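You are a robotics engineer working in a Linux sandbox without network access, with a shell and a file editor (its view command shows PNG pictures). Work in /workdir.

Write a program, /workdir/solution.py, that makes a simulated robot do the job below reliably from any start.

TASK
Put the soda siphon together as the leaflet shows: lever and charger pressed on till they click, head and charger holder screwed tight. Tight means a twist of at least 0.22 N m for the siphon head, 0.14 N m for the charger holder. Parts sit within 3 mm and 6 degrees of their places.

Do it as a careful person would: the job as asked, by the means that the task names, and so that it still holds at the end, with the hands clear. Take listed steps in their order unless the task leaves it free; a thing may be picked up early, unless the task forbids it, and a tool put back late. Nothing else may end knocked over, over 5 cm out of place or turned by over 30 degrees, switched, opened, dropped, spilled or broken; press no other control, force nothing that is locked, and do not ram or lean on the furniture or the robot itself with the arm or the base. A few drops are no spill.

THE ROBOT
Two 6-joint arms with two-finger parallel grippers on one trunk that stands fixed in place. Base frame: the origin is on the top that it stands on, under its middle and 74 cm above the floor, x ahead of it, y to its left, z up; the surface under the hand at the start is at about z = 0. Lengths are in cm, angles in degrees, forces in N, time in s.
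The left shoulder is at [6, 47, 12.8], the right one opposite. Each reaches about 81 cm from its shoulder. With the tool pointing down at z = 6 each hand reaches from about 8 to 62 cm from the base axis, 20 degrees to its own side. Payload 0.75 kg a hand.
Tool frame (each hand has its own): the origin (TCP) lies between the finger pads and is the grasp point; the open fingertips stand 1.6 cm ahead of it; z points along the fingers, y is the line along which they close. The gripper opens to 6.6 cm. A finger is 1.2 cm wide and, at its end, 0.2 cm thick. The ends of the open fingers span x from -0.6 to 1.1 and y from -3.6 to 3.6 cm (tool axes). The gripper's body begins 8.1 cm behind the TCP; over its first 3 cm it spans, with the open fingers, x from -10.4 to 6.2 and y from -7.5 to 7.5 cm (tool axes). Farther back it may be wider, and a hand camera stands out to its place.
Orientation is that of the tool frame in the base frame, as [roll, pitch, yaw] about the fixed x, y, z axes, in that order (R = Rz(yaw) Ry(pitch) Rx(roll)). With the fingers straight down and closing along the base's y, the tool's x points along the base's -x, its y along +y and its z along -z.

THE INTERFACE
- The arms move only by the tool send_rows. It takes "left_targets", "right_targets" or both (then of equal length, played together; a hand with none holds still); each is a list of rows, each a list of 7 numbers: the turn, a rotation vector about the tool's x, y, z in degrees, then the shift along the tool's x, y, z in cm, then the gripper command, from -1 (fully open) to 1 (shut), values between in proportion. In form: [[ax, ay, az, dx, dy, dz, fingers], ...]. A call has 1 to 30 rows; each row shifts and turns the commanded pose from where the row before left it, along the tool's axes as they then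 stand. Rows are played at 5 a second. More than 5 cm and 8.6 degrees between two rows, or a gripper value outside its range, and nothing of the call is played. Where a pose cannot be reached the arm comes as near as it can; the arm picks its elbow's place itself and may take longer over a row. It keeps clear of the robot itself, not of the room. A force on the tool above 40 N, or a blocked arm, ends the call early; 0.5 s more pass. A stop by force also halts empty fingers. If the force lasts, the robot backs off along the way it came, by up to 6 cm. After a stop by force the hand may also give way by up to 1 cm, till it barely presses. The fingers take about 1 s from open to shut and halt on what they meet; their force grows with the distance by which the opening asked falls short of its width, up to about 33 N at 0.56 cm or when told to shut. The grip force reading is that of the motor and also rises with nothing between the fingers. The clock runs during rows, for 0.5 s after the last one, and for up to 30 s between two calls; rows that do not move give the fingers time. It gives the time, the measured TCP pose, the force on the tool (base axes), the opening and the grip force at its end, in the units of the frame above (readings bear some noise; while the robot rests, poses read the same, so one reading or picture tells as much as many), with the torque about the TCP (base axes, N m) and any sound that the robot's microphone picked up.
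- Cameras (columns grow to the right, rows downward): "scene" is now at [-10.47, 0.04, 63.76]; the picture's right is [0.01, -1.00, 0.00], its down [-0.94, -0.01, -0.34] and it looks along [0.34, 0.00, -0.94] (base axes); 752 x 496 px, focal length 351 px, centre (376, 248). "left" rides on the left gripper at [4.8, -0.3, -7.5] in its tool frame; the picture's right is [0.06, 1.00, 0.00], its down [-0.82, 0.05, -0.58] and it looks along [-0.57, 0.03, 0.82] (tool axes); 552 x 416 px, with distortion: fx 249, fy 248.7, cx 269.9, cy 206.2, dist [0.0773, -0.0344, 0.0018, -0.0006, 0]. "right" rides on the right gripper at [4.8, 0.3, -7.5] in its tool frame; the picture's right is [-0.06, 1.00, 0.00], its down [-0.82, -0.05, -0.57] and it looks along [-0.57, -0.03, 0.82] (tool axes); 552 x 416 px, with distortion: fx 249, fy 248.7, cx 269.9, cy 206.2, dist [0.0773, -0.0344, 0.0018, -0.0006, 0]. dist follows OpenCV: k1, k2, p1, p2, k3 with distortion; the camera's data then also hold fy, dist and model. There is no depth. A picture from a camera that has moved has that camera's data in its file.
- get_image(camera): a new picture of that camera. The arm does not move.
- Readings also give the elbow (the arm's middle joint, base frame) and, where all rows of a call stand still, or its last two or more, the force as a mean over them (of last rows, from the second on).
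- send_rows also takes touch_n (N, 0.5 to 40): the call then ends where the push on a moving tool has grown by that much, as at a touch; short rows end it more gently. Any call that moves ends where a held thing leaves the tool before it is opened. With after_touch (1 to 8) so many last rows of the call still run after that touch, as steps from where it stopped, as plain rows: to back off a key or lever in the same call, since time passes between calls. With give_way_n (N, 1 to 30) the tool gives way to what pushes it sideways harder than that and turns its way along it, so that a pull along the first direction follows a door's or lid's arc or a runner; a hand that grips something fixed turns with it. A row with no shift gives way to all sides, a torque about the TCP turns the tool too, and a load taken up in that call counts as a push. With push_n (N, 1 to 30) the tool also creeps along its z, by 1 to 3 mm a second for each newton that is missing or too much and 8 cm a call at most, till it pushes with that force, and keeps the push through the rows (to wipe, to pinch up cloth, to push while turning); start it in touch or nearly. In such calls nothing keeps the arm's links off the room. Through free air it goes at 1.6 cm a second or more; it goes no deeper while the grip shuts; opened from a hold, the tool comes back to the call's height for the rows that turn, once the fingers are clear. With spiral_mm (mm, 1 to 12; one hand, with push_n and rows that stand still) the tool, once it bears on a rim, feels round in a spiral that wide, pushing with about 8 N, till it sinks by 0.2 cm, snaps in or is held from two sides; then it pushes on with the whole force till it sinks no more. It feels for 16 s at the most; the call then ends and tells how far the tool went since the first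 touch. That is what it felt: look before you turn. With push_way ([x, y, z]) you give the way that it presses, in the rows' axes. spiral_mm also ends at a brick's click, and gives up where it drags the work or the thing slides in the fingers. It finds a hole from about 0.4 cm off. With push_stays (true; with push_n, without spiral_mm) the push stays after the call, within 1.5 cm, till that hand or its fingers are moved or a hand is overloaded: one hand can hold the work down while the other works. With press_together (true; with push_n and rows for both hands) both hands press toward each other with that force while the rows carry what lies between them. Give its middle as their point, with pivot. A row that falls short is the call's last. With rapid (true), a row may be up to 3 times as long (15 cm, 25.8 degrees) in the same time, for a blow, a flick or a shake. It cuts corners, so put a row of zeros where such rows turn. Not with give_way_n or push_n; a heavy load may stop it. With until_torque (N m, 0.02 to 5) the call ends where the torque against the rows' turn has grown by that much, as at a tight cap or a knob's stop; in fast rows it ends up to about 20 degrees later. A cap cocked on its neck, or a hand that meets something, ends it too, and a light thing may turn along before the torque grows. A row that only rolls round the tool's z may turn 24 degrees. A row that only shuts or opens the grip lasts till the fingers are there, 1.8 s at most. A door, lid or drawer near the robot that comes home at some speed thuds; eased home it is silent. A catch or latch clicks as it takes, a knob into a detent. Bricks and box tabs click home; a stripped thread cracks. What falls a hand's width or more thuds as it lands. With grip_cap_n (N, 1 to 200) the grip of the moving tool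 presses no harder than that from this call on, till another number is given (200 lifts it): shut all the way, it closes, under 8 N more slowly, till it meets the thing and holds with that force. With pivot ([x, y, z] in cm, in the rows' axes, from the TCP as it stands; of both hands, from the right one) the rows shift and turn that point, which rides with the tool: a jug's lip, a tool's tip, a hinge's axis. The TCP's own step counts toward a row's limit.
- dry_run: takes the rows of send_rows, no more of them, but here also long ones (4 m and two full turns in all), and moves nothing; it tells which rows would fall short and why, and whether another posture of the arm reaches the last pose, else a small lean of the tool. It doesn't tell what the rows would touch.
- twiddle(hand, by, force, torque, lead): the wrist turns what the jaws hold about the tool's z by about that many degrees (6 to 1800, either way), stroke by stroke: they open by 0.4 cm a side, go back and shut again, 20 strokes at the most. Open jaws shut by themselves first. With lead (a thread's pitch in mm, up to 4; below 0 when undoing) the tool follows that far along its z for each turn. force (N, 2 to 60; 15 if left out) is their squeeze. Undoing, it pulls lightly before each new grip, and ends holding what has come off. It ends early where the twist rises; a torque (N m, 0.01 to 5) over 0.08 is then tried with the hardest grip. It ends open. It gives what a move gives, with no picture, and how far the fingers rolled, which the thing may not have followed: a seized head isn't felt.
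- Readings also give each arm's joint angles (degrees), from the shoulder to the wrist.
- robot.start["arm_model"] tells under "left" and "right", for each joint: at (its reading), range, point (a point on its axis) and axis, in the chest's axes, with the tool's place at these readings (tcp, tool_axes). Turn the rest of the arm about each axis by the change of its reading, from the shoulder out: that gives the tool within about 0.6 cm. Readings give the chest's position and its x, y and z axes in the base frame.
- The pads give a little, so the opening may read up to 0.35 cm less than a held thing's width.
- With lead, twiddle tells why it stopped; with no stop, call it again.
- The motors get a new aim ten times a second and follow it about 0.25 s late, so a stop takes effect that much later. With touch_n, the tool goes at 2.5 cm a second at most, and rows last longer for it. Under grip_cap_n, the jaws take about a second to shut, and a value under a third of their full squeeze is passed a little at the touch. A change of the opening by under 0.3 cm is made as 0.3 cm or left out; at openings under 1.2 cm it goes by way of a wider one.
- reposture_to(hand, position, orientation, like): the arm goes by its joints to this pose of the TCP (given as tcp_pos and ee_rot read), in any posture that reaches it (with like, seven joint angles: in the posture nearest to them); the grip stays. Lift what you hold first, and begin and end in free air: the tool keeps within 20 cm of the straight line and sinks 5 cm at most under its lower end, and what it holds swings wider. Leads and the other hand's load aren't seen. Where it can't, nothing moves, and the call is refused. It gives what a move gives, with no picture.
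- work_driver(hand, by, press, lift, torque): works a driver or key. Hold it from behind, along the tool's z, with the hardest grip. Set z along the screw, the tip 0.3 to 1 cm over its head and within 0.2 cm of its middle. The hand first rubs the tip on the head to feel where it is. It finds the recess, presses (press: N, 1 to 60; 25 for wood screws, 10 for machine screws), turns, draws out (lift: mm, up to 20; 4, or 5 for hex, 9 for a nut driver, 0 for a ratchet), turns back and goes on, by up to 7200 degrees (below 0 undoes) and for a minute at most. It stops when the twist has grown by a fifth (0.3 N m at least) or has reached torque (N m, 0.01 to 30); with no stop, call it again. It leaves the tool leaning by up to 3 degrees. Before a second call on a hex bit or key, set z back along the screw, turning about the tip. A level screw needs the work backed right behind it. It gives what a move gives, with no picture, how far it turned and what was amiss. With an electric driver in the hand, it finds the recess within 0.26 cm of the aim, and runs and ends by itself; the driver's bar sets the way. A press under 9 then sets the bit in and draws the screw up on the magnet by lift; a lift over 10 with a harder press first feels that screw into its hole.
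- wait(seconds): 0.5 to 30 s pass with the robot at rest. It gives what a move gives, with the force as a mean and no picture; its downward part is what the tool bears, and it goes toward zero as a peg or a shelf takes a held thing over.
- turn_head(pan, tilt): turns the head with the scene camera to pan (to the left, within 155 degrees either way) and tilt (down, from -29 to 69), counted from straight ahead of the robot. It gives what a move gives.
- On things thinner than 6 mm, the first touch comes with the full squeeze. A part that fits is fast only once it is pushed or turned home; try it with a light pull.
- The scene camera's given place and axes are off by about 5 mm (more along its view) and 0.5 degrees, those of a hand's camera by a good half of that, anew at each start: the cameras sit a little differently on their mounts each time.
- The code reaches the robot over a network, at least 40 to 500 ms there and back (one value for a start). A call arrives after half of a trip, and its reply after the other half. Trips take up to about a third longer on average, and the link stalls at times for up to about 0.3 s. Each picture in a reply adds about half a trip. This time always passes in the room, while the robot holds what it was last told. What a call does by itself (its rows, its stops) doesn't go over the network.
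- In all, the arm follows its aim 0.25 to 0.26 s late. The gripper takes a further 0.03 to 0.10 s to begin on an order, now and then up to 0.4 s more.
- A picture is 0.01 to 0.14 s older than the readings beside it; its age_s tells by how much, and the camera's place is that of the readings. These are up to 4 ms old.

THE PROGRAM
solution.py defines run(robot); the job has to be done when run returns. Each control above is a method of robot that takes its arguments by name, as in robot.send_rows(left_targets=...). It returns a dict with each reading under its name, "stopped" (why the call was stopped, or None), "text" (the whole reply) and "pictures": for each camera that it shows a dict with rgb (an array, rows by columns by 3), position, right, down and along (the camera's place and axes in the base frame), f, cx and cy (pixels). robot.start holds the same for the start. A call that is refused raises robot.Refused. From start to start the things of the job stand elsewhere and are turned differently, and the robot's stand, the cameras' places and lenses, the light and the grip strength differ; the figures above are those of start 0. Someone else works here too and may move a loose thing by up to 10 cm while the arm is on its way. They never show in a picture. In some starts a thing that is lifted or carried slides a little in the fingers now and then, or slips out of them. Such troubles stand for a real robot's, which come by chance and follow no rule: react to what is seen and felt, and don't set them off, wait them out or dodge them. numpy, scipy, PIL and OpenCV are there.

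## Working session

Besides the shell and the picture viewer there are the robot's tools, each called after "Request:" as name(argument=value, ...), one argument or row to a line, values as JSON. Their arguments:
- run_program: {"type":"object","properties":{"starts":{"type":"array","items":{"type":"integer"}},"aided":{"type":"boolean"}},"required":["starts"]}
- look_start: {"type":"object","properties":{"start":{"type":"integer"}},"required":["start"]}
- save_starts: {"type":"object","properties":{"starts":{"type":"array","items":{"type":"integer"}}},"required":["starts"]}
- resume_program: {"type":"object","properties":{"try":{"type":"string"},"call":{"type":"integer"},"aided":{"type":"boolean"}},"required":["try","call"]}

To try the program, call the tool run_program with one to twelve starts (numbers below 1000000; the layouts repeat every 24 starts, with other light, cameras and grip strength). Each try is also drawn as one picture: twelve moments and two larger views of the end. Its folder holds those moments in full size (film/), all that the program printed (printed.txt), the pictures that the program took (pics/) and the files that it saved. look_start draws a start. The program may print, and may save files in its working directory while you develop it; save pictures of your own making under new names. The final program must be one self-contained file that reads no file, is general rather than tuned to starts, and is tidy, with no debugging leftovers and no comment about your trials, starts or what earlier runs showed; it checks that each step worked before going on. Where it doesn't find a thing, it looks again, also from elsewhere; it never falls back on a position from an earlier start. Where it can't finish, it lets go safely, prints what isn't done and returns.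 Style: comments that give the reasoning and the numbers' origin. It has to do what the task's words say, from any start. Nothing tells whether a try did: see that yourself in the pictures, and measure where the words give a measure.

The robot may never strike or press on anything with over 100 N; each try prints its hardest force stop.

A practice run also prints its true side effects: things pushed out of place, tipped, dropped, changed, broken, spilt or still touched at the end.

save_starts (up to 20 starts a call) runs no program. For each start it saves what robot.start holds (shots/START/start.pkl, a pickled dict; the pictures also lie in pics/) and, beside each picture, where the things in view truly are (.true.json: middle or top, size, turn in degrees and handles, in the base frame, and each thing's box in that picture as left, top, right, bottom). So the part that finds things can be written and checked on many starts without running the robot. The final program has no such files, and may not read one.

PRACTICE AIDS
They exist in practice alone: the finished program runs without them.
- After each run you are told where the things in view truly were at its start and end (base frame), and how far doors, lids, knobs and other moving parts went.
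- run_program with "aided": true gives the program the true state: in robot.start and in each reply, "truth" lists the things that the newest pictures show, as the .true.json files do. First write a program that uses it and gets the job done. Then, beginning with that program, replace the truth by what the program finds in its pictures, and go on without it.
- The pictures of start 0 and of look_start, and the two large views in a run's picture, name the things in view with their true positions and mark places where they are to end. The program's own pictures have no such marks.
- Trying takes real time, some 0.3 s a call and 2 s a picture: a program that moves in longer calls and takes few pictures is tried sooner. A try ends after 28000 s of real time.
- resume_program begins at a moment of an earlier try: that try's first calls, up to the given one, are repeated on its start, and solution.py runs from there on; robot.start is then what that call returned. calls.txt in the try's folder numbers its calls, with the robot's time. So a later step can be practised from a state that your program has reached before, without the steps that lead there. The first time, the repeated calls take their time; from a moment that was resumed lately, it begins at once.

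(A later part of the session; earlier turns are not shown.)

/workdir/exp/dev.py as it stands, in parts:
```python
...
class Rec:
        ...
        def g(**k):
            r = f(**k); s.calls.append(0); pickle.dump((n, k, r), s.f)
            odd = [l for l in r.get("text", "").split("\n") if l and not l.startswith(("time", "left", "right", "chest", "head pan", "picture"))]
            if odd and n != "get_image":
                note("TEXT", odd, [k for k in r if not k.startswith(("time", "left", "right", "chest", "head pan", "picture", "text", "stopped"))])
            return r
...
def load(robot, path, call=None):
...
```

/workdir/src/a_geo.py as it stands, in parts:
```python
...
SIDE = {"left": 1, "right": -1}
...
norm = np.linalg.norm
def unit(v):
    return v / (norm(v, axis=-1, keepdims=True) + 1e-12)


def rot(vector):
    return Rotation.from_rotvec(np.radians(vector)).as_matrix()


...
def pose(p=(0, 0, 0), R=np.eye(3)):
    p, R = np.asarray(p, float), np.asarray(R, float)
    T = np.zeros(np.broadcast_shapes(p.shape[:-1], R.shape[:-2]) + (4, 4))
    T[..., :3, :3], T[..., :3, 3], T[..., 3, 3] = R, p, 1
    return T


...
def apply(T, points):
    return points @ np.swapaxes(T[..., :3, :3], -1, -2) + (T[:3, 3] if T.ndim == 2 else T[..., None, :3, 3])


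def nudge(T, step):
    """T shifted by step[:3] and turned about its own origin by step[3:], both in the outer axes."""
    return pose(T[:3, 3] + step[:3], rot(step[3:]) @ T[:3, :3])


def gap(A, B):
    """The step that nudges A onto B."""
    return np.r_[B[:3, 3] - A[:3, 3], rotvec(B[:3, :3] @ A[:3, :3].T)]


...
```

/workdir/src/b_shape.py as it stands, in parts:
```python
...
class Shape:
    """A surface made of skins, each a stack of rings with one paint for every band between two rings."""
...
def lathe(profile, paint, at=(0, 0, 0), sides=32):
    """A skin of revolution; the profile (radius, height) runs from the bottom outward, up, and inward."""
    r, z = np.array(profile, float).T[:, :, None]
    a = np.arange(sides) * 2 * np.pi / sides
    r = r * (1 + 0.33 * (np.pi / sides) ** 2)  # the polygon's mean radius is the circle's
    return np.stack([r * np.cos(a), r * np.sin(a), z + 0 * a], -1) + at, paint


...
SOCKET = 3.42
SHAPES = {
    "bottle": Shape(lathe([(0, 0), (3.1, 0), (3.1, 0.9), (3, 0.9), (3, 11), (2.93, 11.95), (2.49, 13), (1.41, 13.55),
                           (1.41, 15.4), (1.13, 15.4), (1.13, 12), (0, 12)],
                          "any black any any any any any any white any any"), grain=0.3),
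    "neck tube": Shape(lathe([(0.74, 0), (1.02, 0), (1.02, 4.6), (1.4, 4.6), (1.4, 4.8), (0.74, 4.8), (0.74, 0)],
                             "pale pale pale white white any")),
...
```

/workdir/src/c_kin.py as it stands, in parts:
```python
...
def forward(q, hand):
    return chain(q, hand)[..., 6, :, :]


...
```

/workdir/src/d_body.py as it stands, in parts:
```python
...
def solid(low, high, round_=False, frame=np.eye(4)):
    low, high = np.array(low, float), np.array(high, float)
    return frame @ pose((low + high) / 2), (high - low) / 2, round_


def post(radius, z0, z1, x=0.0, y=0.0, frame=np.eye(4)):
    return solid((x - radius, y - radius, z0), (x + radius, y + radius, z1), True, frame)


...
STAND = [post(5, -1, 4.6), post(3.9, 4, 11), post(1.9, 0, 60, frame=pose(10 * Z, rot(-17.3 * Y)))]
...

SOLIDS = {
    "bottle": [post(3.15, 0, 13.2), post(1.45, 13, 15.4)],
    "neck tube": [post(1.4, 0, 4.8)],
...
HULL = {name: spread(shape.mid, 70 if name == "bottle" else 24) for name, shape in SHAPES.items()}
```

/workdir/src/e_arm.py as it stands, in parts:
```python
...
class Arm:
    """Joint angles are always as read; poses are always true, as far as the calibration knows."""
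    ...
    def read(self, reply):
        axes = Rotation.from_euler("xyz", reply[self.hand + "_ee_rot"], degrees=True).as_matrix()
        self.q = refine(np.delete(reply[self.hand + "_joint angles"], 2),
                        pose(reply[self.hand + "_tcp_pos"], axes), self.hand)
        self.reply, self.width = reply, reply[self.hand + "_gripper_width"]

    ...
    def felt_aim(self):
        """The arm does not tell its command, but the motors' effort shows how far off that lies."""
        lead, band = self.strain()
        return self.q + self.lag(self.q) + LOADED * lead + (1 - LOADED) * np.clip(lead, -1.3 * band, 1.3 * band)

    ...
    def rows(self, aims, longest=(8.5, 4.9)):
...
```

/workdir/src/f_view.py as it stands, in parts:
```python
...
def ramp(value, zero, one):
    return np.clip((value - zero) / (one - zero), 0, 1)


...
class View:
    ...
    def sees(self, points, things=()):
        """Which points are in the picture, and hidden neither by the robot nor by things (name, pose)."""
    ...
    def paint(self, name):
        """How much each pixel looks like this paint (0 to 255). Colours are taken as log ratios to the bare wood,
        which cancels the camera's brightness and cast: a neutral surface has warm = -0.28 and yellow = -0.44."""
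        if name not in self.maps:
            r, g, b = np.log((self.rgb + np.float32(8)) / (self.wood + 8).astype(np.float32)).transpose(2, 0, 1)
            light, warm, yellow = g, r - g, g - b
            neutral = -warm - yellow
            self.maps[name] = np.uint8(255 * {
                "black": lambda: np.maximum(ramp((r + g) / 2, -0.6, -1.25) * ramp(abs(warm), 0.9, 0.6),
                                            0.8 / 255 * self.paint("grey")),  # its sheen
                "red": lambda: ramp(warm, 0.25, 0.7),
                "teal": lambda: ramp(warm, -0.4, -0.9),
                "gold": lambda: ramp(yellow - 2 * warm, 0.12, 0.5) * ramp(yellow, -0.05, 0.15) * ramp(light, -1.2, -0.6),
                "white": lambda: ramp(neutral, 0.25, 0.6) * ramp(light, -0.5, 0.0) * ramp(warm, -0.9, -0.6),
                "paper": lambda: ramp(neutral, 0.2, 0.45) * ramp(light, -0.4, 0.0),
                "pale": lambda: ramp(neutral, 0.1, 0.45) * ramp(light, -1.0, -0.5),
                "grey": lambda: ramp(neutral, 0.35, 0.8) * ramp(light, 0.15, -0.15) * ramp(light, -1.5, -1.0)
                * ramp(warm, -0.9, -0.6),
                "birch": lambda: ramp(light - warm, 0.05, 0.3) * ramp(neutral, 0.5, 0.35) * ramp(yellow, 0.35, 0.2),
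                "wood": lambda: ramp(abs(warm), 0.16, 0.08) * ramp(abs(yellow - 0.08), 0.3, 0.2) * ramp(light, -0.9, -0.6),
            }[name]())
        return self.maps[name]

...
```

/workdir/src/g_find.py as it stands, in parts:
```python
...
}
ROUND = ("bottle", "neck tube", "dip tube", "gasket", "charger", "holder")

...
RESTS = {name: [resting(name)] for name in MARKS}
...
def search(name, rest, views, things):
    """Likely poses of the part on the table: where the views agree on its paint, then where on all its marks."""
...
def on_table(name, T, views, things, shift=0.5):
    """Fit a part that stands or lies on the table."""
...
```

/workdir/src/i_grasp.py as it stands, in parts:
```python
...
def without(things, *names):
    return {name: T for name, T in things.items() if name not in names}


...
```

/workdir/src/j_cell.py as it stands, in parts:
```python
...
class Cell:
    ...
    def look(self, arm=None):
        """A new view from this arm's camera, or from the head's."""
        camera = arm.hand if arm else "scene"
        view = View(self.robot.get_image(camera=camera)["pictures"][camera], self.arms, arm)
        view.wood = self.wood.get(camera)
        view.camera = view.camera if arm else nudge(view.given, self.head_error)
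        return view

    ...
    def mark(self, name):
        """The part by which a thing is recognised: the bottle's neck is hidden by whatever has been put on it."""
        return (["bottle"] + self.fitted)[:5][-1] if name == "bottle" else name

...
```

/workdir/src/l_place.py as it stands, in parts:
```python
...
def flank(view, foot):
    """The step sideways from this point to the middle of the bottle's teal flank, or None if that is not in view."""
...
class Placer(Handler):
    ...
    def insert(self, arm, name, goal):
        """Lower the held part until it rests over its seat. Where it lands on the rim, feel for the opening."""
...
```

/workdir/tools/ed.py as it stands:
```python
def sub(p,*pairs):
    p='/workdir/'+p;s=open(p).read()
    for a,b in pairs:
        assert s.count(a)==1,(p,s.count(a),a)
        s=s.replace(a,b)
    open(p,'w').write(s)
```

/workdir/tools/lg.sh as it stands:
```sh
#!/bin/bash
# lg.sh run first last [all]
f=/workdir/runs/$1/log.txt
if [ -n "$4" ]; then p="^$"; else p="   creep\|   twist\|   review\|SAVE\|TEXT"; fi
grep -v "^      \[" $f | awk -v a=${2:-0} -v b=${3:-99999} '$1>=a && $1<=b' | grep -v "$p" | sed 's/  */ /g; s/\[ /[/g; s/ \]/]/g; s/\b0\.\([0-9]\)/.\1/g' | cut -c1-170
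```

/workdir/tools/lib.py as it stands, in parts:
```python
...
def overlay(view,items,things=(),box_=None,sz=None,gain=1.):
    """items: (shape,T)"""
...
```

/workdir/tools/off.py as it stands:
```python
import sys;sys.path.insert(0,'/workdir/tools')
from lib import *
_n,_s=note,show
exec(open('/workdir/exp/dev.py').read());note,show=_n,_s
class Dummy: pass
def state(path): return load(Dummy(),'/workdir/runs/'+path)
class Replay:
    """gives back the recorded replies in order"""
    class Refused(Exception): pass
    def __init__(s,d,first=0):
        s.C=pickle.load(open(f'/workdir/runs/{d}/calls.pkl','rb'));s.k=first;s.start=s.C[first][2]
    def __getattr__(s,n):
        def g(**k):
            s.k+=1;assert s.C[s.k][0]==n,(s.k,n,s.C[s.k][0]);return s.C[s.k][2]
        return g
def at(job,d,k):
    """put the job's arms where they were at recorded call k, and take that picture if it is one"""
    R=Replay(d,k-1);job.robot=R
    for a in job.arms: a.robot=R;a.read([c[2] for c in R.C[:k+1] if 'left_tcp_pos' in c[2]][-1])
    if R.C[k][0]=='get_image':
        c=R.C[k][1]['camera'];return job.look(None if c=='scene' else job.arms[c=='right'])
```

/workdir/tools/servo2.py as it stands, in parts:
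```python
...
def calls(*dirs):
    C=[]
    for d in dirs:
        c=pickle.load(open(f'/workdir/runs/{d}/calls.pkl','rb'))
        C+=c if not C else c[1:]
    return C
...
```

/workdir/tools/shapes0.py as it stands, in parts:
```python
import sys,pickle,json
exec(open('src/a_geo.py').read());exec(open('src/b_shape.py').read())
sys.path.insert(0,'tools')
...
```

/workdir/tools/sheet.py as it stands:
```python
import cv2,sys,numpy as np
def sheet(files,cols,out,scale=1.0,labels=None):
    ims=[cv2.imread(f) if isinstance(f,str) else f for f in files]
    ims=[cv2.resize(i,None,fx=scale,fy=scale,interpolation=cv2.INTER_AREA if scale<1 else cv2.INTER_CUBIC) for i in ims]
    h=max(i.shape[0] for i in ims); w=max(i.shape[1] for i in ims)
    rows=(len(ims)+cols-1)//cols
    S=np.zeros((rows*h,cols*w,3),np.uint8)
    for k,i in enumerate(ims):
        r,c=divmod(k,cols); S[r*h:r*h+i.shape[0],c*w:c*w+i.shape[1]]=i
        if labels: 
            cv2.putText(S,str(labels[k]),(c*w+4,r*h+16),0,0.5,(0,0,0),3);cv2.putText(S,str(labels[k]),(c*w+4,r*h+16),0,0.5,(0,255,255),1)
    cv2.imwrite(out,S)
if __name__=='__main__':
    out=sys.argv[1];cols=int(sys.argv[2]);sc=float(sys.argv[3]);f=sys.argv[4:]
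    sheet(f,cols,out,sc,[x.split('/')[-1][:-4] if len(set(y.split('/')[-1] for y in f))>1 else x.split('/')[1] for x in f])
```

View /workdir/view/shown.png

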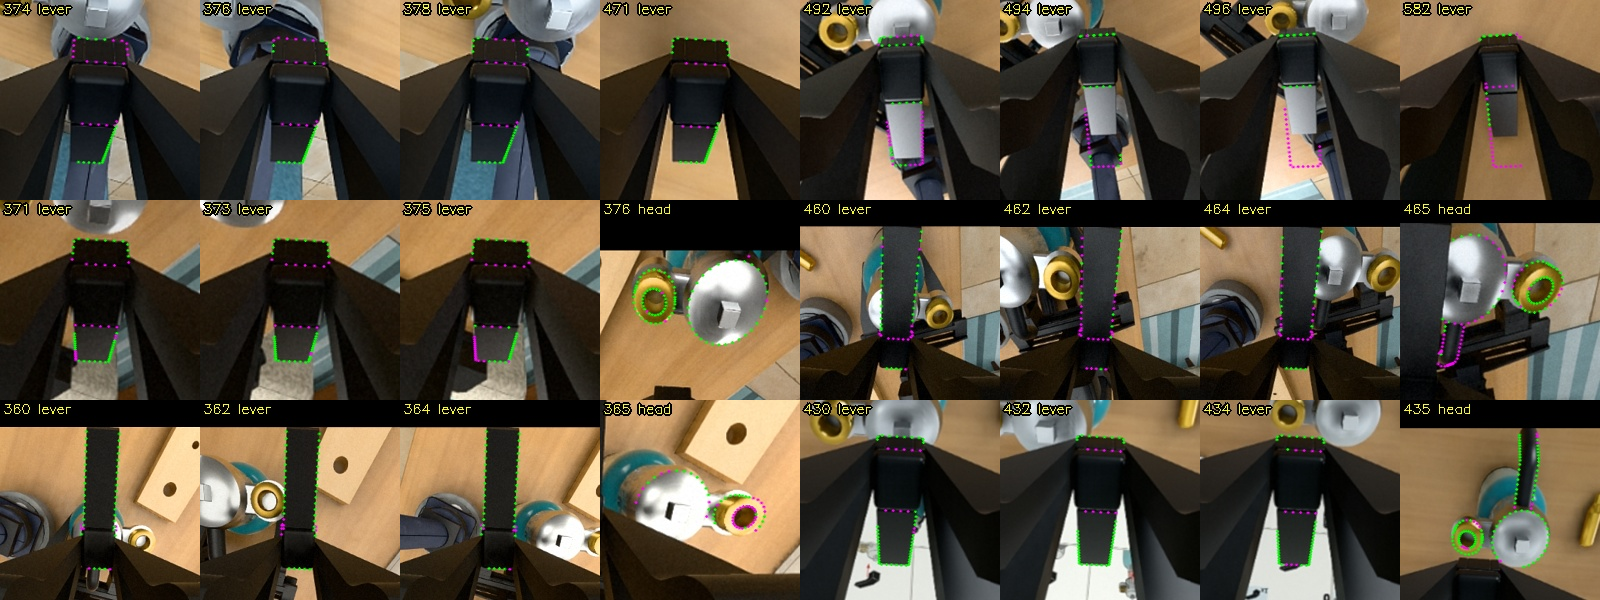

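```bash
cd /workdir; export OMP_NUM_THREADS=1 OPENBLAS_NUM_THREADS=1; cat tools/lib.py; cat > tools/t_aim.py <<'E'
import sys;sys.path.insert(0,'/workdir/tools')
from lib import *
for d in sys.argv[1:]:
    C=pickle.load(open(f'/workdir/runs/{d}/calls.pkl','rb'))
    R=type('R',(),{'start':C[0][2]})
    A={h:Arm(R,h,[]) for h in SIDE};cmd={h:forward(A[h].aim,h) for h in SIDE};n={h:1 for h in SIDE};out=[]
    for k,(name,kw,r) in enumerate(C):
        if name!='send_rows': continue
        h='left' if 'left_targets' in kw else 'right';a=A[h];rows=np.array(kw[h+'_targets']);a.read(r)
        for w in rows: cmd[h]=cmd[h]@pose(w[3:6],rot(w[:3]))
        if abs(rows[-1,:6]).max()>1e-6: continue
        f=forward(a.felt_aim(),h);g=gap(cmd[h],f)
        if r['stopped']: cmd[h]=f;n[h]=1;continue
        out.append((k,norm(g[:3]),norm(g[3:]),norm(gap(forward(a.q,h),f)[:3])))
        if norm(rows[:,3:6],axis=1).sum()>3:
            n[h]=min(n[h]+1,5);cmd[h]=nudge(cmd[h],g/n[h])
    o=np.array(out);print(d,'pos',np.percentile(o[:,1],[50,95,99,100]),'rot',np.percentile(o[:,2],[50,95,99,100]))
    print('   ',[(int(k),round(p,1),round(t,1),round(l,1)) for k,p,t,l in o if p>.8][:14])
E
python3 tools/t_aim.py 037_start2{4,5,6,7,8,9} 037_start3{0,1,2,3} 2>&1 | sed 's/np.float64//g; s/(\([0-9.]*\))/\1/g' | cut -c1-330
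```

```text
import sys,pickle,json,glob,time,os
_R='/workdir/'
for _f in sorted(glob.glob(_R+'src/*.py')): exec(compile(open(_f).read(),_f,'exec'))
def note(*a):pass
def show(*a,**k):pass
sys.path.insert(0,_R+'tools')
from sheet import sheet
np.set_printoptions(precision=2,suppress=True,linewidth=200)
def overlay(view,items,things=(),box_=None,sz=None,gain=1.):
    """items: (shape,T)"""
    O=[view.outline(s,T,things) for s,T in items]
    H,W=view.rgb.shape[:2];A=np.array([[1.,0,0],[0,1,0]]);size=(W,H)
    if sz:
        u=np.concatenate([view.project(apply(T,s.mid[::7])) for s,T in items]);lo=np.clip(u.min(0),0,[W,H]);hi=np.clip(u.max(0),0,[W,H]);c=(lo+hi)/2;k=sz/((hi-lo).max()*1.15+24)
        A=np.array([[k,0,sz/2-k*c[0]],[0,k,sz/2-k*c[1]]]);size=(sz,sz)
    im=cv2.warpAffine(view.rgb[...,::-1],A,size,flags=cv2.INTER_CUBIC);im=(255*(im/255)**(1/gain)).astype(np.uint8)
    for P,u,n,l,p in O:
        if not len(u): continue
        off,sure=view.edges(u,n,p,1.5)
        for q,g in zip(u@A[:,:2].T+A[:,2],sure*ramp(abs(off),1.6,.6)): cv2.circle(im,tuple((q*16).astype(int)),14,(0,255,0) if g>.4 else (255,0,255),-1,cv2.LINE_AA,4)
    return im
037_start24 pos [0.16 2.68 3.95 4.16] rot [0.32 0.66 0.81 2.27]
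    [(279, 0.9, 0.3, 0.8), (280, 1.1, 0.2, 0.7), (281, 1.6, 0.3, 0.8), (282, 1.9, 0.3, 0.7), (283, 2.4, 0.5, 0.7), (284, 2.7, 0.3, 0.7), (285, 3.2, 0.4, 0.9), (286, 3.6, 0.4, 0.7), (287, 3.4, 0.5, 0.7), (289, 2.5, 2.3, 1.3), (290, 3.3, 0.3, 2.3), (292, 2.6, 0.2, 0.7), (295, 2.2, 0.1, 0.4), (297, 1.9, 0.2, 2.1)]
037_start25 pos [0.12 0.58 0.77 0.92] rot [0.32 1.11 1.4  1.92]
    [(361, 0.8, 1.3, 1.0), (604, 0.8, 1.0, 0.8), (622, 0.9, 1.2, 0.9), (642, 0.8, 1.6, 0.9), (678, 0.9, 1.9, 1.9)]
037_start26 pos [0.18 3.44 5.83 6.6 ] rot [0.3  0.94 1.35 2.06]
    [(260, 0.9, 1.4, 1.0), (273, 0.9, 1.2, 1.0), (274, 0.9, 1.6, 0.9), (316, 0.8, 1.5, 1.0), (370, 1.2, 1.2, 0.4), (371, 1.1, 1.1, 0.3), (476, 0.9, 1.1, 0.8), (627, 0.9, 0.5, 0.1), (628, 1.1, 0.5, 0.1), (629, 1.4, 0.4, 0.1), (630, 1.6, 0.5, 0.1), (631, 1.9, 0.6, 0.1), (632, 2.1, 0.4, 0.1), (633, 2.4, 0.6, 0.1)]
037_start27 pos [0.16 0.54 0.71 1.03] rot [0.34 0.96 1.24 1.69]
    [(70, 1.0, 1.7, 0.8), (392, 0.8, 1.2, 0.9)]
037_start28 pos [0.1  0.18 0.28 0.58] rot [0.28 0.53 0.63 0.71]
    []
037_start29 pos [0.16 0.45 0.64 0.76] rot [0.3  0.86 1.37 1.72]
    []
037_start30 pos [3.38 5.52 6.16 6.22] rot [0.26 0.55 0.71 0.79]
    [(58, 2.5, 0.4, 0.2), (60, 3.7, 0.6, 0.1), (61, 3.2, 0.5, 0.1), (62, 3.5, 0.6, 0.1), (63, 3.7, 0.7, 0.1), (64, 3.7, 0.6, 0.2), (65, 4.0, 0.6, 0.2), (66, 3.9, 0.5, 0.3), (68, 3.0, 0.5, 0.1), (70, 2.5, 0.4, 0.2), (72, 3.6, 0.7, 0.2), (73, 2.8, 0.4, 0.2), (74, 2.8, 0.4, 0.2), (75, 2.9, 0.3, 0.2)]
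037_start31 pos [0.14 0.41 0.57 0.78] rot [0.31 0.85 1.18 1.6 ]
    []
037_start32 pos [0.12 0.46 0.68 0.77] rot [0.3  0.97 1.33 1.74]
    []
037_start33 pos [0.15 0.66 0.86 2.2 ] rot [0.38 1.07 1.65 3.62]
    [(423, 2.1, 3.4, 0.9), (425, 2.2, 3.6, 2.0), (426, 1.9, 3.3, 1.8), (428, 1.0, 1.8, 0.2), (430, 0.9, 1.4, 0.1), (435, 0.8, 1.2, 0.4), (442, 0.9, 1.7, 0.9), (444, 0.9, 1.5, 2.0)]
```

```bash
cd /workdir; export OMP_NUM_THREADS=1 OPENBLAS_NUM_THREADS=1; cat tools/ed.py; python3 - <<'E'
import sys;sys.path.insert(0,'tools')
from ed import sub
sub('src/b_shape.py',('''SHAPES = {
    "bottle": Shape(lathe([(0, 0), (3.1, 0), (3.1, 0.9), (3, 0.9), (3, 11), (2.93, 11.95), (2.49, 13), (1.41, 13.55),
                           (1.41, 15.4), (1.13, 15.4), (1.13, 12), (0, 12)],
                          "any black any any any any any any white any any"), grain=0.3),
''','''BOTTLE = [(0, 0), (3.1, 0), (3.1, 0.9), (3, 0.9), (3, 11), (2.93, 11.95), (2.49, 13), (1.41, 13.55), (1.41, 15.4),
          (1.13, 15.4), (1.13, 12), (0, 12)]
SHAPES = {
    "bottle": Shape(lathe(BOTTLE, "any black any any any any any any white any any"), grain=0.3),
    # The same by its glossy flank, which is less exact, but shows whatever has been put on the neck.
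    "flank": Shape(lathe(BOTTLE, "any black any teal teal teal any any any any any"), grain=0.4),
'''))
sub('src/g_find.py',('ROUND = ("bottle", "neck tube"','ROUND = ("bottle", "flank", "neck tube"'))
sub('src/f_view.py',('''"pale": lambda: ramp(neutral, 0.1, 0.45) * ramp(light, -1.0, -0.5),''','''"pale": lambda: ramp(neutral, 0.1, 0.45) * ramp(light, -1.0, -0.5) * ramp(warm, -0.75, -0.45),'''))
E
cat > tools/t_flank.py <<'E'
import sys;sys.path.insert(0,'/workdir/tools')
from off import *
import re
ims=[];labs=[]
for s in sys.argv[1:]:
    d=f'037_start{s}';tag=None;R=Replay(d)
    for l in open(f'/workdir/runs/{d}/log.txt'):
        w=l.split()
        if len(w)>1 and w[1]=='SAVE': tag=w[2]
        if len(w)>1 and w[1]=='flank':
            k=int(w[0]);job=state(f'{d}/state_{tag}.pkl');R.k=k-1;job.robot=R
            for a in job.arms: a.read([c[2] for c in R.C[:k+1] if 'left_tcp_pos' in c[2]][-1])
            v=job.look(job.arms[R.C[k][1]['camera']=='right']);B=job.things['bottle']
            old=flank(v,B[:3,3]*(1,1,0))
            T,sh=on_table('flank',B,[v],without(job.things,'bottle',*job.fitted),.7)
            side=unit(np.cross(Z,B[:3,3]-v.eye));g=gap(B,T)[:3]
            print(s,k,'share %.2f side %.2f along %.2f z %.2f'%(sh,g@side,g@np.cross(side,Z),g[2]),'old',None if old is None else round(old@side,2))
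            ims.append(overlay(v,[(SHAPES['flank'],T)]));labs.append(f'{s}:{k}')
sheet(ims,6,'/workdir/view/p.png',.55,labs)
E
python3 tools/t_flank.py 25 26 27 29 31 32 33
```

```text
def sub(p,*pairs):
    p='/workdir/'+p;s=open(p).read()
    for a,b in pairs:
        assert s.count(a)==1,(p,s.count(a),a)
        s=s.replace(a,b)
    open(p,'w').write(s)
25 266 share 0.27 side -0.08 along 0.05 z -0.15 old -0.45
25 268 share 0.09 side -0.26 along 1.47 z -0.01 old -0.35
25 452 share 0.26 side -0.12 along 1.45 z 0.22 old -0.25
25 454 share 0.20 side -0.10 along 1.12 z 0.11 old -0.15
26 242 share 0.40 side 0.01 along 0.88 z -0.26 old -0.05
26 244 share 0.24 side 0.05 along 1.14 z -0.00 old -0.05
26 520 share 0.42 side 0.05 along 1.03 z -0.22 old -0.05
26 522 share 0.19 side -0.02 along 0.75 z -0.05 old -0.05
27 302 share 0.52 side 0.03 along 0.23 z 0.12 old -0.1
27 304 share 0.49 side 0.04 along 0.15 z 0.14 old -0.05
27 486 share 0.45 side 0.15 along 0.34 z 0.09 old 0.05
27 488 share 0.35 side 0.18 along 0.41 z -0.15 old 0.05
27 558 share 0.44 side 0.10 along 0.38 z 0.10 old -0.05
27 560 share 0.40 side 0.15 along 0.37 z 0.20 old 0.0
27 667 share 0.46 side 0.22 along 0.52 z 0.18 old 0.15
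27 669 share 0.45 side 0.21 along 0.35 z 0.04 old 0.15
29 361 share 0.30 side 0.07 along -0.25 z -0.00 old 0.4
29 363 share 0.22 side -0.03 along -0.09 z 0.01 old 0.3
31 231 share 0.34 side -0.23 along 0.11 z -0.04 old -0.15
31 233 share 0.14 side -0.07 along 0.52 z -0.02 old -0.15
31 523 share 0.28 side -0.03 along 0.96 z -0.32 old -0.15
31 525 share 0.15 side -0.18 along 1.15 z -0.05 old -0.15
32 240 share 0.22 side -0.00 along 0.90 z -0.20 old -0.1
32 242 share 0.10 side 0.01 along 0.80 z -0.18 old -0.05
32 524 share 0.27 side -0.10 along 0.50 z -0.07 old -0.1
32 526 share 0.13 side -0.05 along 0.49 z 0.02 old -0.1
33 332 share 0.47 side -0.11 along -0.31 z -0.16 old -0.1
33 334 share 0.27 side -0.10 along -0.30 z -0.11 old -0.1
33 663 share 0.47 side -0.07 along -0.40 z -0.26 old -0.05
33 665 share 0.37 side 0.01 along -0.15 z 0.02 old -0.1
```

View /workdir/view/p.png

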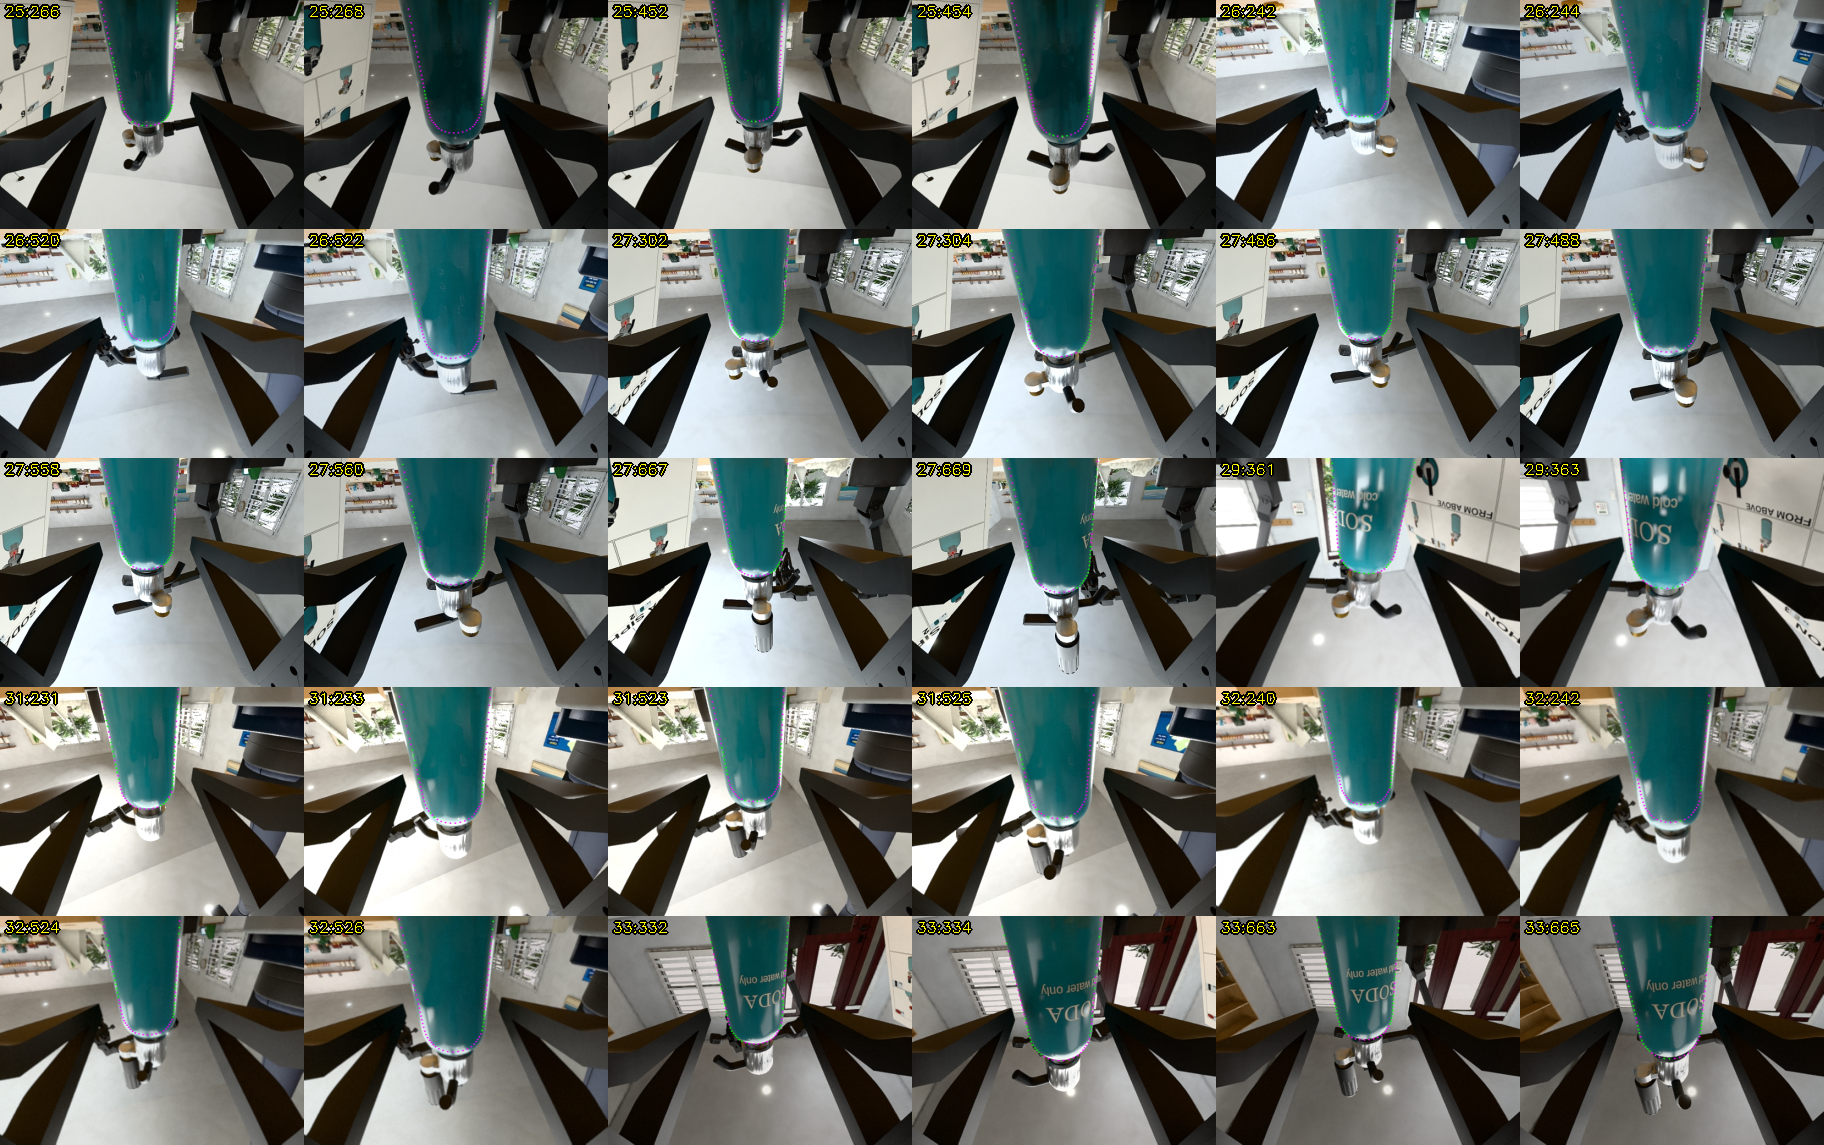

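```bash
cd /workdir; export OMP_NUM_THREADS=1 OPENBLAS_NUM_THREADS=1; tools/lg.sh 037_start28 160 330 | cut -c1-120 | head -70; echo; tools/lg.sh 037_start26 610 760 | cut -c1-120 | head -50
```

```text
163 grip gasket 2.50 7.30
166 in hand gasket .82 .87 [-.08 -.06 .21 .13 -.18 .01]
166 vantages [[2.5, 2.5, -2.5], [2.5, -2.5, -2.5]] [167.77 167.76]
168 in hand gasket .89 .88 [-.04 -.01 .08 .05 -.61 .01]
170 in hand gasket .87 .87 [.01 .01 -.02 -.14 .24 -.02]
171 sighted dip tube .49 [.08 .08 .1 0. -0. 0.]
182 lowered gasket [0. 0. 0.] .20 [-.02 .05 .2 -.58 -.13 -.09]
183 in hand gasket .76 .83 [.06 .01 -.12 -.04 1.17 -.02]
187 seated gasket .91 [.02 .14 .19 .31 .65 -0.]
189 STEP place head 381.70
189 outlook 
189 take head 1.36 left [74.08 40.11 56.33 -1.18 82.6 21.2] [-0. 0. -1.] (-.14, .14, 2.2)
192 sighted head .89 [-0. -.01 .02 -0. 0. .03]
194 sighted head .86 [0. -.01 .03 -0. 0. .04]
200 grip head 3.91 25.20
203 in hand head .61 .61 [-.08 -.09 -.24 .61 -.73 -.06]
203 vantages [[2.5, 5.0, -5.0], [2.5, -2.5, .0]] [113.69 155.24]
205 in hand head .61 .60 [.01 -.03 -0. .42 .06 .07]
207 in hand head .64 .64 [-0. -.01 -0. .13 -.01 -.01]
208 sighted gasket .71 [.04 .1 -.23 0. -0. -0.]
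221 lowered head [0. 0. 0.] .58 [.05 .15 .58 -.45 -.14 .39]
222 in hand head .62 .63 [-.03 .01 .01 -.08 -.52 -.13]
226 seated head .04 [-.07 -.13 .42 2.31 -1.96 3.59]
226 SETBACK the head is not seen on its seat
237 seated head .08 [.16 -.02 .11 1.37 2.42 -1.55]
237 find head .07 [19.5 19.1 0.] [-0. -0. 1.]
288 seated head .08 [.1 .04 .76 -.24 -1.63 -13.95]
288 find head .00 False False
288 SETBACK the head is nowhere to be seen
298 seated head .08 [.17 -.05 .14 .93 2.08 -1.47]
298 find head .08 [19.46 19.05 .01] [0. -0. 1.]

612 STEP place holder 1199.00
616 take holder 2.35 right [86.89 -22.74 146.03 14.31 62.44 -107.78] [.97 -0. -.26] (0, 0, 4.6)
619 sighted holder .78 [-.03 .06 -.04 -0. -0. 0.]
621 sighted holder .79 [-.03 -0. -.01 -0. -0. -.1]
637 SETBACK the fingers met something on their way round the holder
643 STEP place holder 1258.50
643 take holder 2.50 right [78.01 -18.88 145.47 20.71 65.2 -119.93] [.92 -0. -.38] (0, 0, 4.6)
646 sighted holder .75 [-.01 -.2 -.05 0. -0. -.05]
648 sighted holder .71 [-.05 -.01 -.04 -0. 0. .01]
669 SETBACK the fingers met something on their way round the holder
675 STEP place holder 1310.50
675 take holder 3.01 right [97.48 -24.86 146.58 6.54 60.19 -93.21] [.99 -0. -.13] (0, 0, 4.6)
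678 sighted holder .80 [.08 .02 .03 -0. -0. -.03]
680 sighted holder .79 [.01 -.02 .01 -0. -0. .08]
716 grip holder 2.52 32.20
720 in hand holder .69 .69 [.15 -.06 -.08 -.01 -1.22 .03]
720 vantages [[.0, 2.5, .0], [.0, -2.5, 2.5]] [314.32 34.83]
722 in hand holder .72 .72 [0. 0. -0. -.09 -.01 -.04]
724 in hand holder .67 .68 [-.01 -0. .01 -.07 -.11 .05]
725 sighted head .73 [-.02 -.03 -0. -0. 0. -.24]
725 charger top .67 [.01 -.02 -.01 .4 -1.4 0.]
742 lowered holder [0. 0. 0.] 5.45 [-.04 -.01 5.45 -.22 .04 .25]
743 in hand holder .69 .69 [.02 .01 -.01 -.06 .19 .03]
757 lowered holder [0. 0. 0.] .58 [-.01 -.07 .58 -.12 .16 .14]
```

```bash
cd /workdir; export OMP_NUM_THREADS=1 OPENBLAS_NUM_THREADS=1; python3 - <<'E'
import sys;sys.path.insert(0,'tools')
from ed import sub
sub('src/d_body.py',('''SOLIDS = {
''','''# The controller stalls an arm that, by its readings, would enter this larger shell. It was mapped with dry runs.
SHELL = STAND[:3]
for y in (47, -47):
    SHELL += [post(11.3, -1, 9, 6, y), post(5.5, 8, 17.3, 6, y), solid((-15.4, y - 6.3, -1), (0, y + 6.3, 9.6))]

SOLIDS = {
'''))
E
cat > tools/t_flank2.py <<'E'
import sys;sys.path.insert(0,'/workdir/tools')
from off import *
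ims=[];labs=[]
def views_of(d,tag,ks):
    job=state(f'{d}/state_{tag}.pkl');R=Replay(d);job.robot=R;V=[]
    for k in ks:
        if R.C[k][0]!='get_image': continue
        R.k=k-1
        for a in job.arms: a.read([c[2] for c in R.C[:k+1] if 'left_tcp_pos' in c[2]][-1])
        c=R.C[k][1]['camera'];V.append(job.look(None if c=='scene' else job.arms[c=='right']))
    return job,V
if __name__=='__main__':
  for d,tag,ks in [('037_start28','8_0',range(227,238)),('037_start28','8_0',range(289,299)),('037_start28','8_0',range(238,289))]+[(f'037_start{s}','11_0',range(2,57)) for s in range(24,34)]:
    job,V=views_of(d,tag,ks);B=job.things['bottle'];t=time.time()
    loose=without(job.things,'bottle',*job.fitted)
    for T in search('bottle',RESTS['bottle'][0],V,loose)[:2]:
        T2,sh=on_table('flank',T,V,loose,.8)
        print(d,len(V),'search',gap(B,T)[:2],'fit',gap(B,T2)[:3],'%.2f'%sh,'%.1fs'%(time.time()-t))
        v=min(V,key=lambda v:norm(v.eye-T2[:3,3])+100*(v.sees(apply(T2,HULL['bottle'])).mean()<.5));ims.append(overlay(v,[(SHAPES['flank'],T2)],sz=220));labs.append(d[-2:])
  sheet(ims,8,'/workdir/view/p.png',1,labs)
E
ls runs/037_start28/*.pkl; python3 tools/t_flank2.py
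```

```text
runs/037_start28/calls.pkl
runs/037_start28/shown.pkl
runs/037_start28/state_10_0.pkl
runs/037_start28/state_11_0.pkl
runs/037_start28/state_8_0.pkl
runs/037_start28/state_9_0.pkl
037_start28 5 search [2.09 1.08] fit [1.73 0.98 0.02] 0.29 0.7s
037_start28 5 search [14.36 -1.99] fit [14.19 -1.94 -0.13] 0.03 0.8s
037_start28 5 search [2.09 1.08] fit [1.71 0.97 0.04] 0.29 0.6s
037_start28 5 search [14.36 -1.99] fit [14.22 -1.94 -0.14] 0.03 0.7s
037_start28 25 search [1.42 0.75] fit [1.74 0.97 0.03] 0.27 1.5s
037_start24 27 search [0.5  0.15] fit [-0.    0.02  0.12] 0.41 1.7s
037_start25 27 search [0.55 0.46] fit [-0.03 -0.    0.11] 0.44 1.8s
037_start26 27 search [-0.03 -0.05] fit [0.02 0.   0.13] 0.40 1.8s
037_start27 27 search [0.48 0.7 ] fit [-0.02 -0.01  0.15] 0.45 1.8s
037_start27 27 search [ -0.32 -20.9 ] fit [ -0.72 -19.92  -0.07] 0.03 2.0s
037_start28 27 search [-0.21  0.11] fit [ 0.01 -0.02  0.2 ] 0.34 1.8s
037_start29 27 search [0.36 0.51] fit [ 0.01 -0.05 -0.1 ] 0.44 1.8s
037_start30 27 search [-0.06 -0.37] fit [ 0.02 -0.    0.08] 0.42 1.9s
037_start31 27 search [ 0.07 -0.38] fit [ 0.02 -0.03  0.12] 0.41 1.8s
037_start32 27 search [ 0.15 -0.09] fit [-0.01  0.01  0.1 ] 0.25 1.8s
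037_start33 27 search [-0.11 -0.43] fit [-0.   -0.01  0.19] 0.36 1.8s
```

View /workdir/view/p.png

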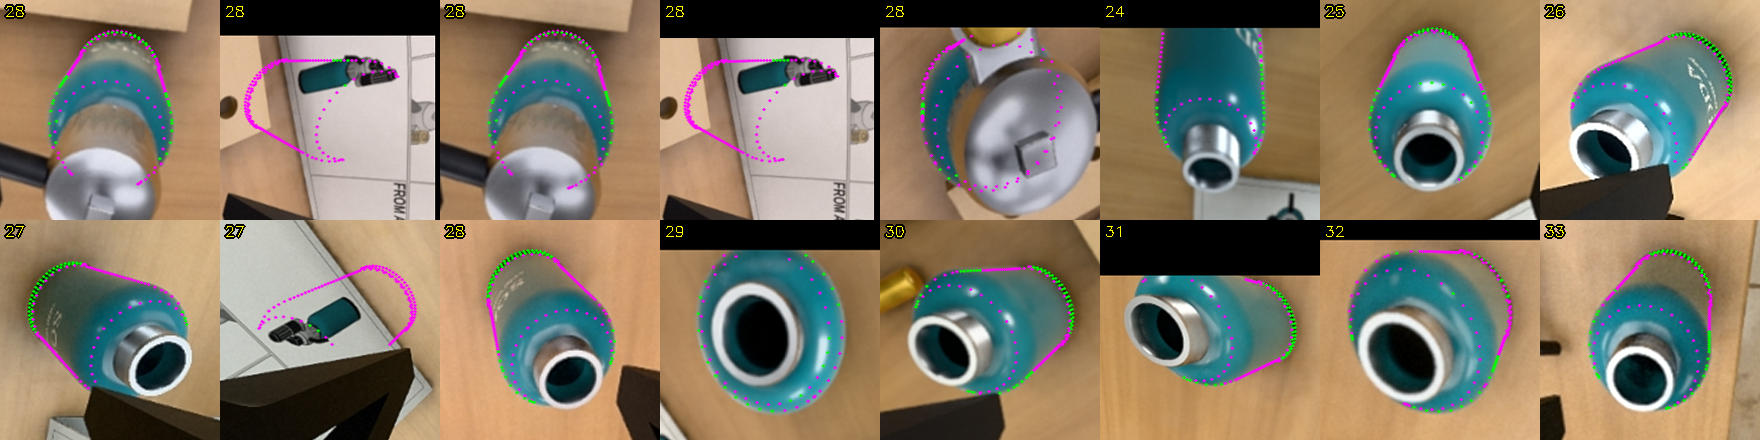

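```bash
cd /workdir; grep -h " find " runs/037_start*/log.txt | awk '$1<=57' | sed 's/neck tube/neck/; s/dip tube/dip/' | awk '{print $3,$4}' | sort | awk '{a[$1]=a[$1]" "$2} END{for(k in a) print k,a[k]}'; for s in 24 25 26 27 28 29 30 31 32 33; do grep " find " runs/037_start$s/log.txt | awk -v s=$s '$1>57{print s,$0}' | sed 's/  */ /g' | cut -c1-80; done | head -40; grep -h " sighted " runs/037_start*/log.txt | sed 's/neck tube/neck/; s/dip tube/dip/' | awk '$4<0.5{print $3,$4}' | sort | awk '{a[$1]=a[$1]" "$2} END{for(k in a) print k,a[k]}'
```

```text
dip  0.51 0.57 0.64 0.65 0.66 0.67 0.68 0.70 0.76 0.80
block  0.74 0.89 0.90 0.91 0.92 0.93 0.94 0.94 0.94 0.97
gasket  0.74 0.85 0.86 0.88 0.91 0.92 0.93 0.93 0.95 0.95
holder  0.80 0.83 0.83 0.84 0.86 0.87 0.87 0.88 0.91 0.93
charger  0.61 0.62 0.67 0.70 0.77 0.77 0.79 0.89 0.93 0.94
neck  0.71 0.72 0.74 0.74 0.75 0.75 0.82 0.84 0.85 0.90
lever  0.56 0.67 0.72 0.73 0.75 0.78 0.80 0.81 0.82 0.85
head  0.66 0.70 0.79 0.80 0.80 0.83 0.83 0.86 0.89 0.92
bottle  0.60 0.63 0.64 0.64 0.65 0.69 0.72 0.74 0.79 0.79
24 182 find gasket 0.95 [14.38 12.42 0.15] [0. 0. 1.]
26 773 find holder 0.26 [-16.05 26.57 1.13] [ 1. -0. -0.]
26 818 find holder 0.00 False False
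26 828 find holder 0.27 [-15.96 26.51 1.24] [ 1. 0. -0.]
26 873 find holder 0.00 False False
26 883 find holder 0.32 [-9.81 25.69 1.31] [-0. 1. 0.]
26 896 find holder 0.26 [-24.14 -28.84 1.43] [-0.99 0.1 0. ]
26 943 find holder 0.09 [-24.28 -32.94 1.48] [-0.98 -0.22 0. ]
27 175 find gasket 0.94 [-2.81 -8.56 0.02] [ 0. -0. 1.]
28 237 find head 0.07 [19.5 19.1 0. ] [-0. -0. 1.]
28 288 find head 0.00 False False
28 298 find head 0.08 [19.46 19.05 0.01] [ 0. -0. 1.]
28 349 find head 0.00 False False
28 359 find head 0.07 [19.48 19.13 -0.02] [ 0. -0. 1.]
28 410 find head 0.00 False False
28 420 find head 0.08 [19.5 19.04 0.01] [-0. -0. 1.]
28 471 find head 0.00 False False
28 481 find head 0.07 [19.19 18.82 0.03] [ 0. -0. 1.]
28 532 find head 0.00 False False
28 542 find head 0.07 [19.46 19.08 0. ] [ 0. -0. 1.]
28 593 find head 0.00 False False
dip  0.49
gasket  0.38 0.42
holder  0.01
head  0.23 0.37 0.38 0.38 0.42 0.45 0.49 0.49
```

```bash
cd /workdir; export OMP_NUM_THREADS=1 OPENBLAS_NUM_THREADS=1; python3 - <<'E'
import sys;sys.path.insert(0,'tools')
from ed import sub
sub('src/b_shape.py',('"any black any teal teal teal any any any any any"','"any black any teal teal teal teal any any any any"'))
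E
cat > tools/t_second.py <<'E'
import sys;sys.path.insert(0,'/workdir/tools')
from off import *
from collections import defaultdict
res=defaultdict(list)
for s in range(24,34):
    d=f'037_start{s}';tag=None;R=Replay(d);L=[l.replace('neck tube','neck_tube').replace('dip tube','dip_tube').split() for l in open(f'/workdir/runs/{d}/log.txt')]
    L=[w for w in L if len(w)>1 and w[0].isdigit()];seen=set()
    for i,w in enumerate(L):
        if w[1]=='SAVE': tag=w[2];n=0
        if w[1]=='take' and (tag,w[2]) not in seen:
            seen.add((tag,w[2]));name=w[2].replace('_',' ');ks=[x for x in L[i+1:i+4] if x[1]=='sighted'][:2]
            if len(ks)<2: continue
            job=state(f'{d}/state_{tag}.pkl');job.robot=R;k=int(ks[1][0]);R.k=k-1
            for a in job.arms: a.read([c[2] for c in R.C[:k+1] if 'left_tcp_pos' in c[2]][-1])
            v=job.look(job.arms[R.C[k][1]['camera']=='right']);part=job.mark(name)
            T,sh=on_table(part,job.things[part],[v],job.things,.4)
            res[name].append('%.2f/%s'%(sh,ks[1][3]))
for k,v in res.items(): print(k,*sorted(v))
E
python3 tools/t_second.py; python3 tools/t_flank2.py | awk '{print $1,$2,$(NF-1)}' | tr '\n' ';'
```

```text
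bottle 0.77/0.78 0.80/0.79 0.80/0.80 0.82/0.79 0.82/0.81 0.86/0.85 0.87/0.86 0.88/0.93
neck tube 0.57/0.57 0.69/0.74 0.71/0.78 0.77/0.83 0.78/0.84 0.80/0.83 0.83/0.87 0.84/0.87 0.84/0.88 0.84/0.90 0.86/0.90 0.86/0.91 0.87/0.91 0.90/0.94 0.92/0.95 0.94/0.96
dip tube 0.50/0.56 0.55/0.58 0.61/0.65 0.64/0.63 0.71/0.75 0.72/0.72 0.74/0.76 0.75/0.74 0.75/0.76
gasket 0.00/0.38 0.00/0.42 0.76/0.79 0.78/0.80 0.78/0.82 0.84/0.89 0.88/0.84 0.89/0.93 0.90/0.90 0.92/0.92 0.93/0.90 0.94/0.96
head 0.55/0.69 0.57/0.68 0.59/0.66 0.69/0.73 0.74/0.73 0.75/0.76 0.75/0.78 0.83/0.86 0.85/0.85
lever 0.58/0.66 0.58/0.79 0.65/0.70 0.70/0.75 0.70/0.81 0.74/0.77 0.83/0.84 0.84/0.90 0.86/0.91 0.88/0.90 0.91/0.92
charger 0.63/0.71 0.76/0.78 0.90/0.92 0.90/0.93 0.92/0.93 0.92/0.95 0.93/0.95 0.94/0.96
holder 0.64/0.65 0.65/0.71 0.68/0.70 0.70/0.76 0.72/0.79 0.75/0.76 0.77/0.79 0.78/0.79 0.78/0.79 0.78/0.79
037_start28 5 0.32;037_start28 5 0.04;037_start28 5 0.33;037_start28 5 0.04;037_start28 25 0.30;037_start24 27 0.50;037_start25 27 0.53;037_start26 27 0.46;037_start27 27 0.48;037_start27 27 0.02;037_start28 27 0.41;037_start29 27 0.52;037_start30 27 0.50;037_start31 27 0.48;037_start32 27 0.34;037_start33 27 0.43;
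```

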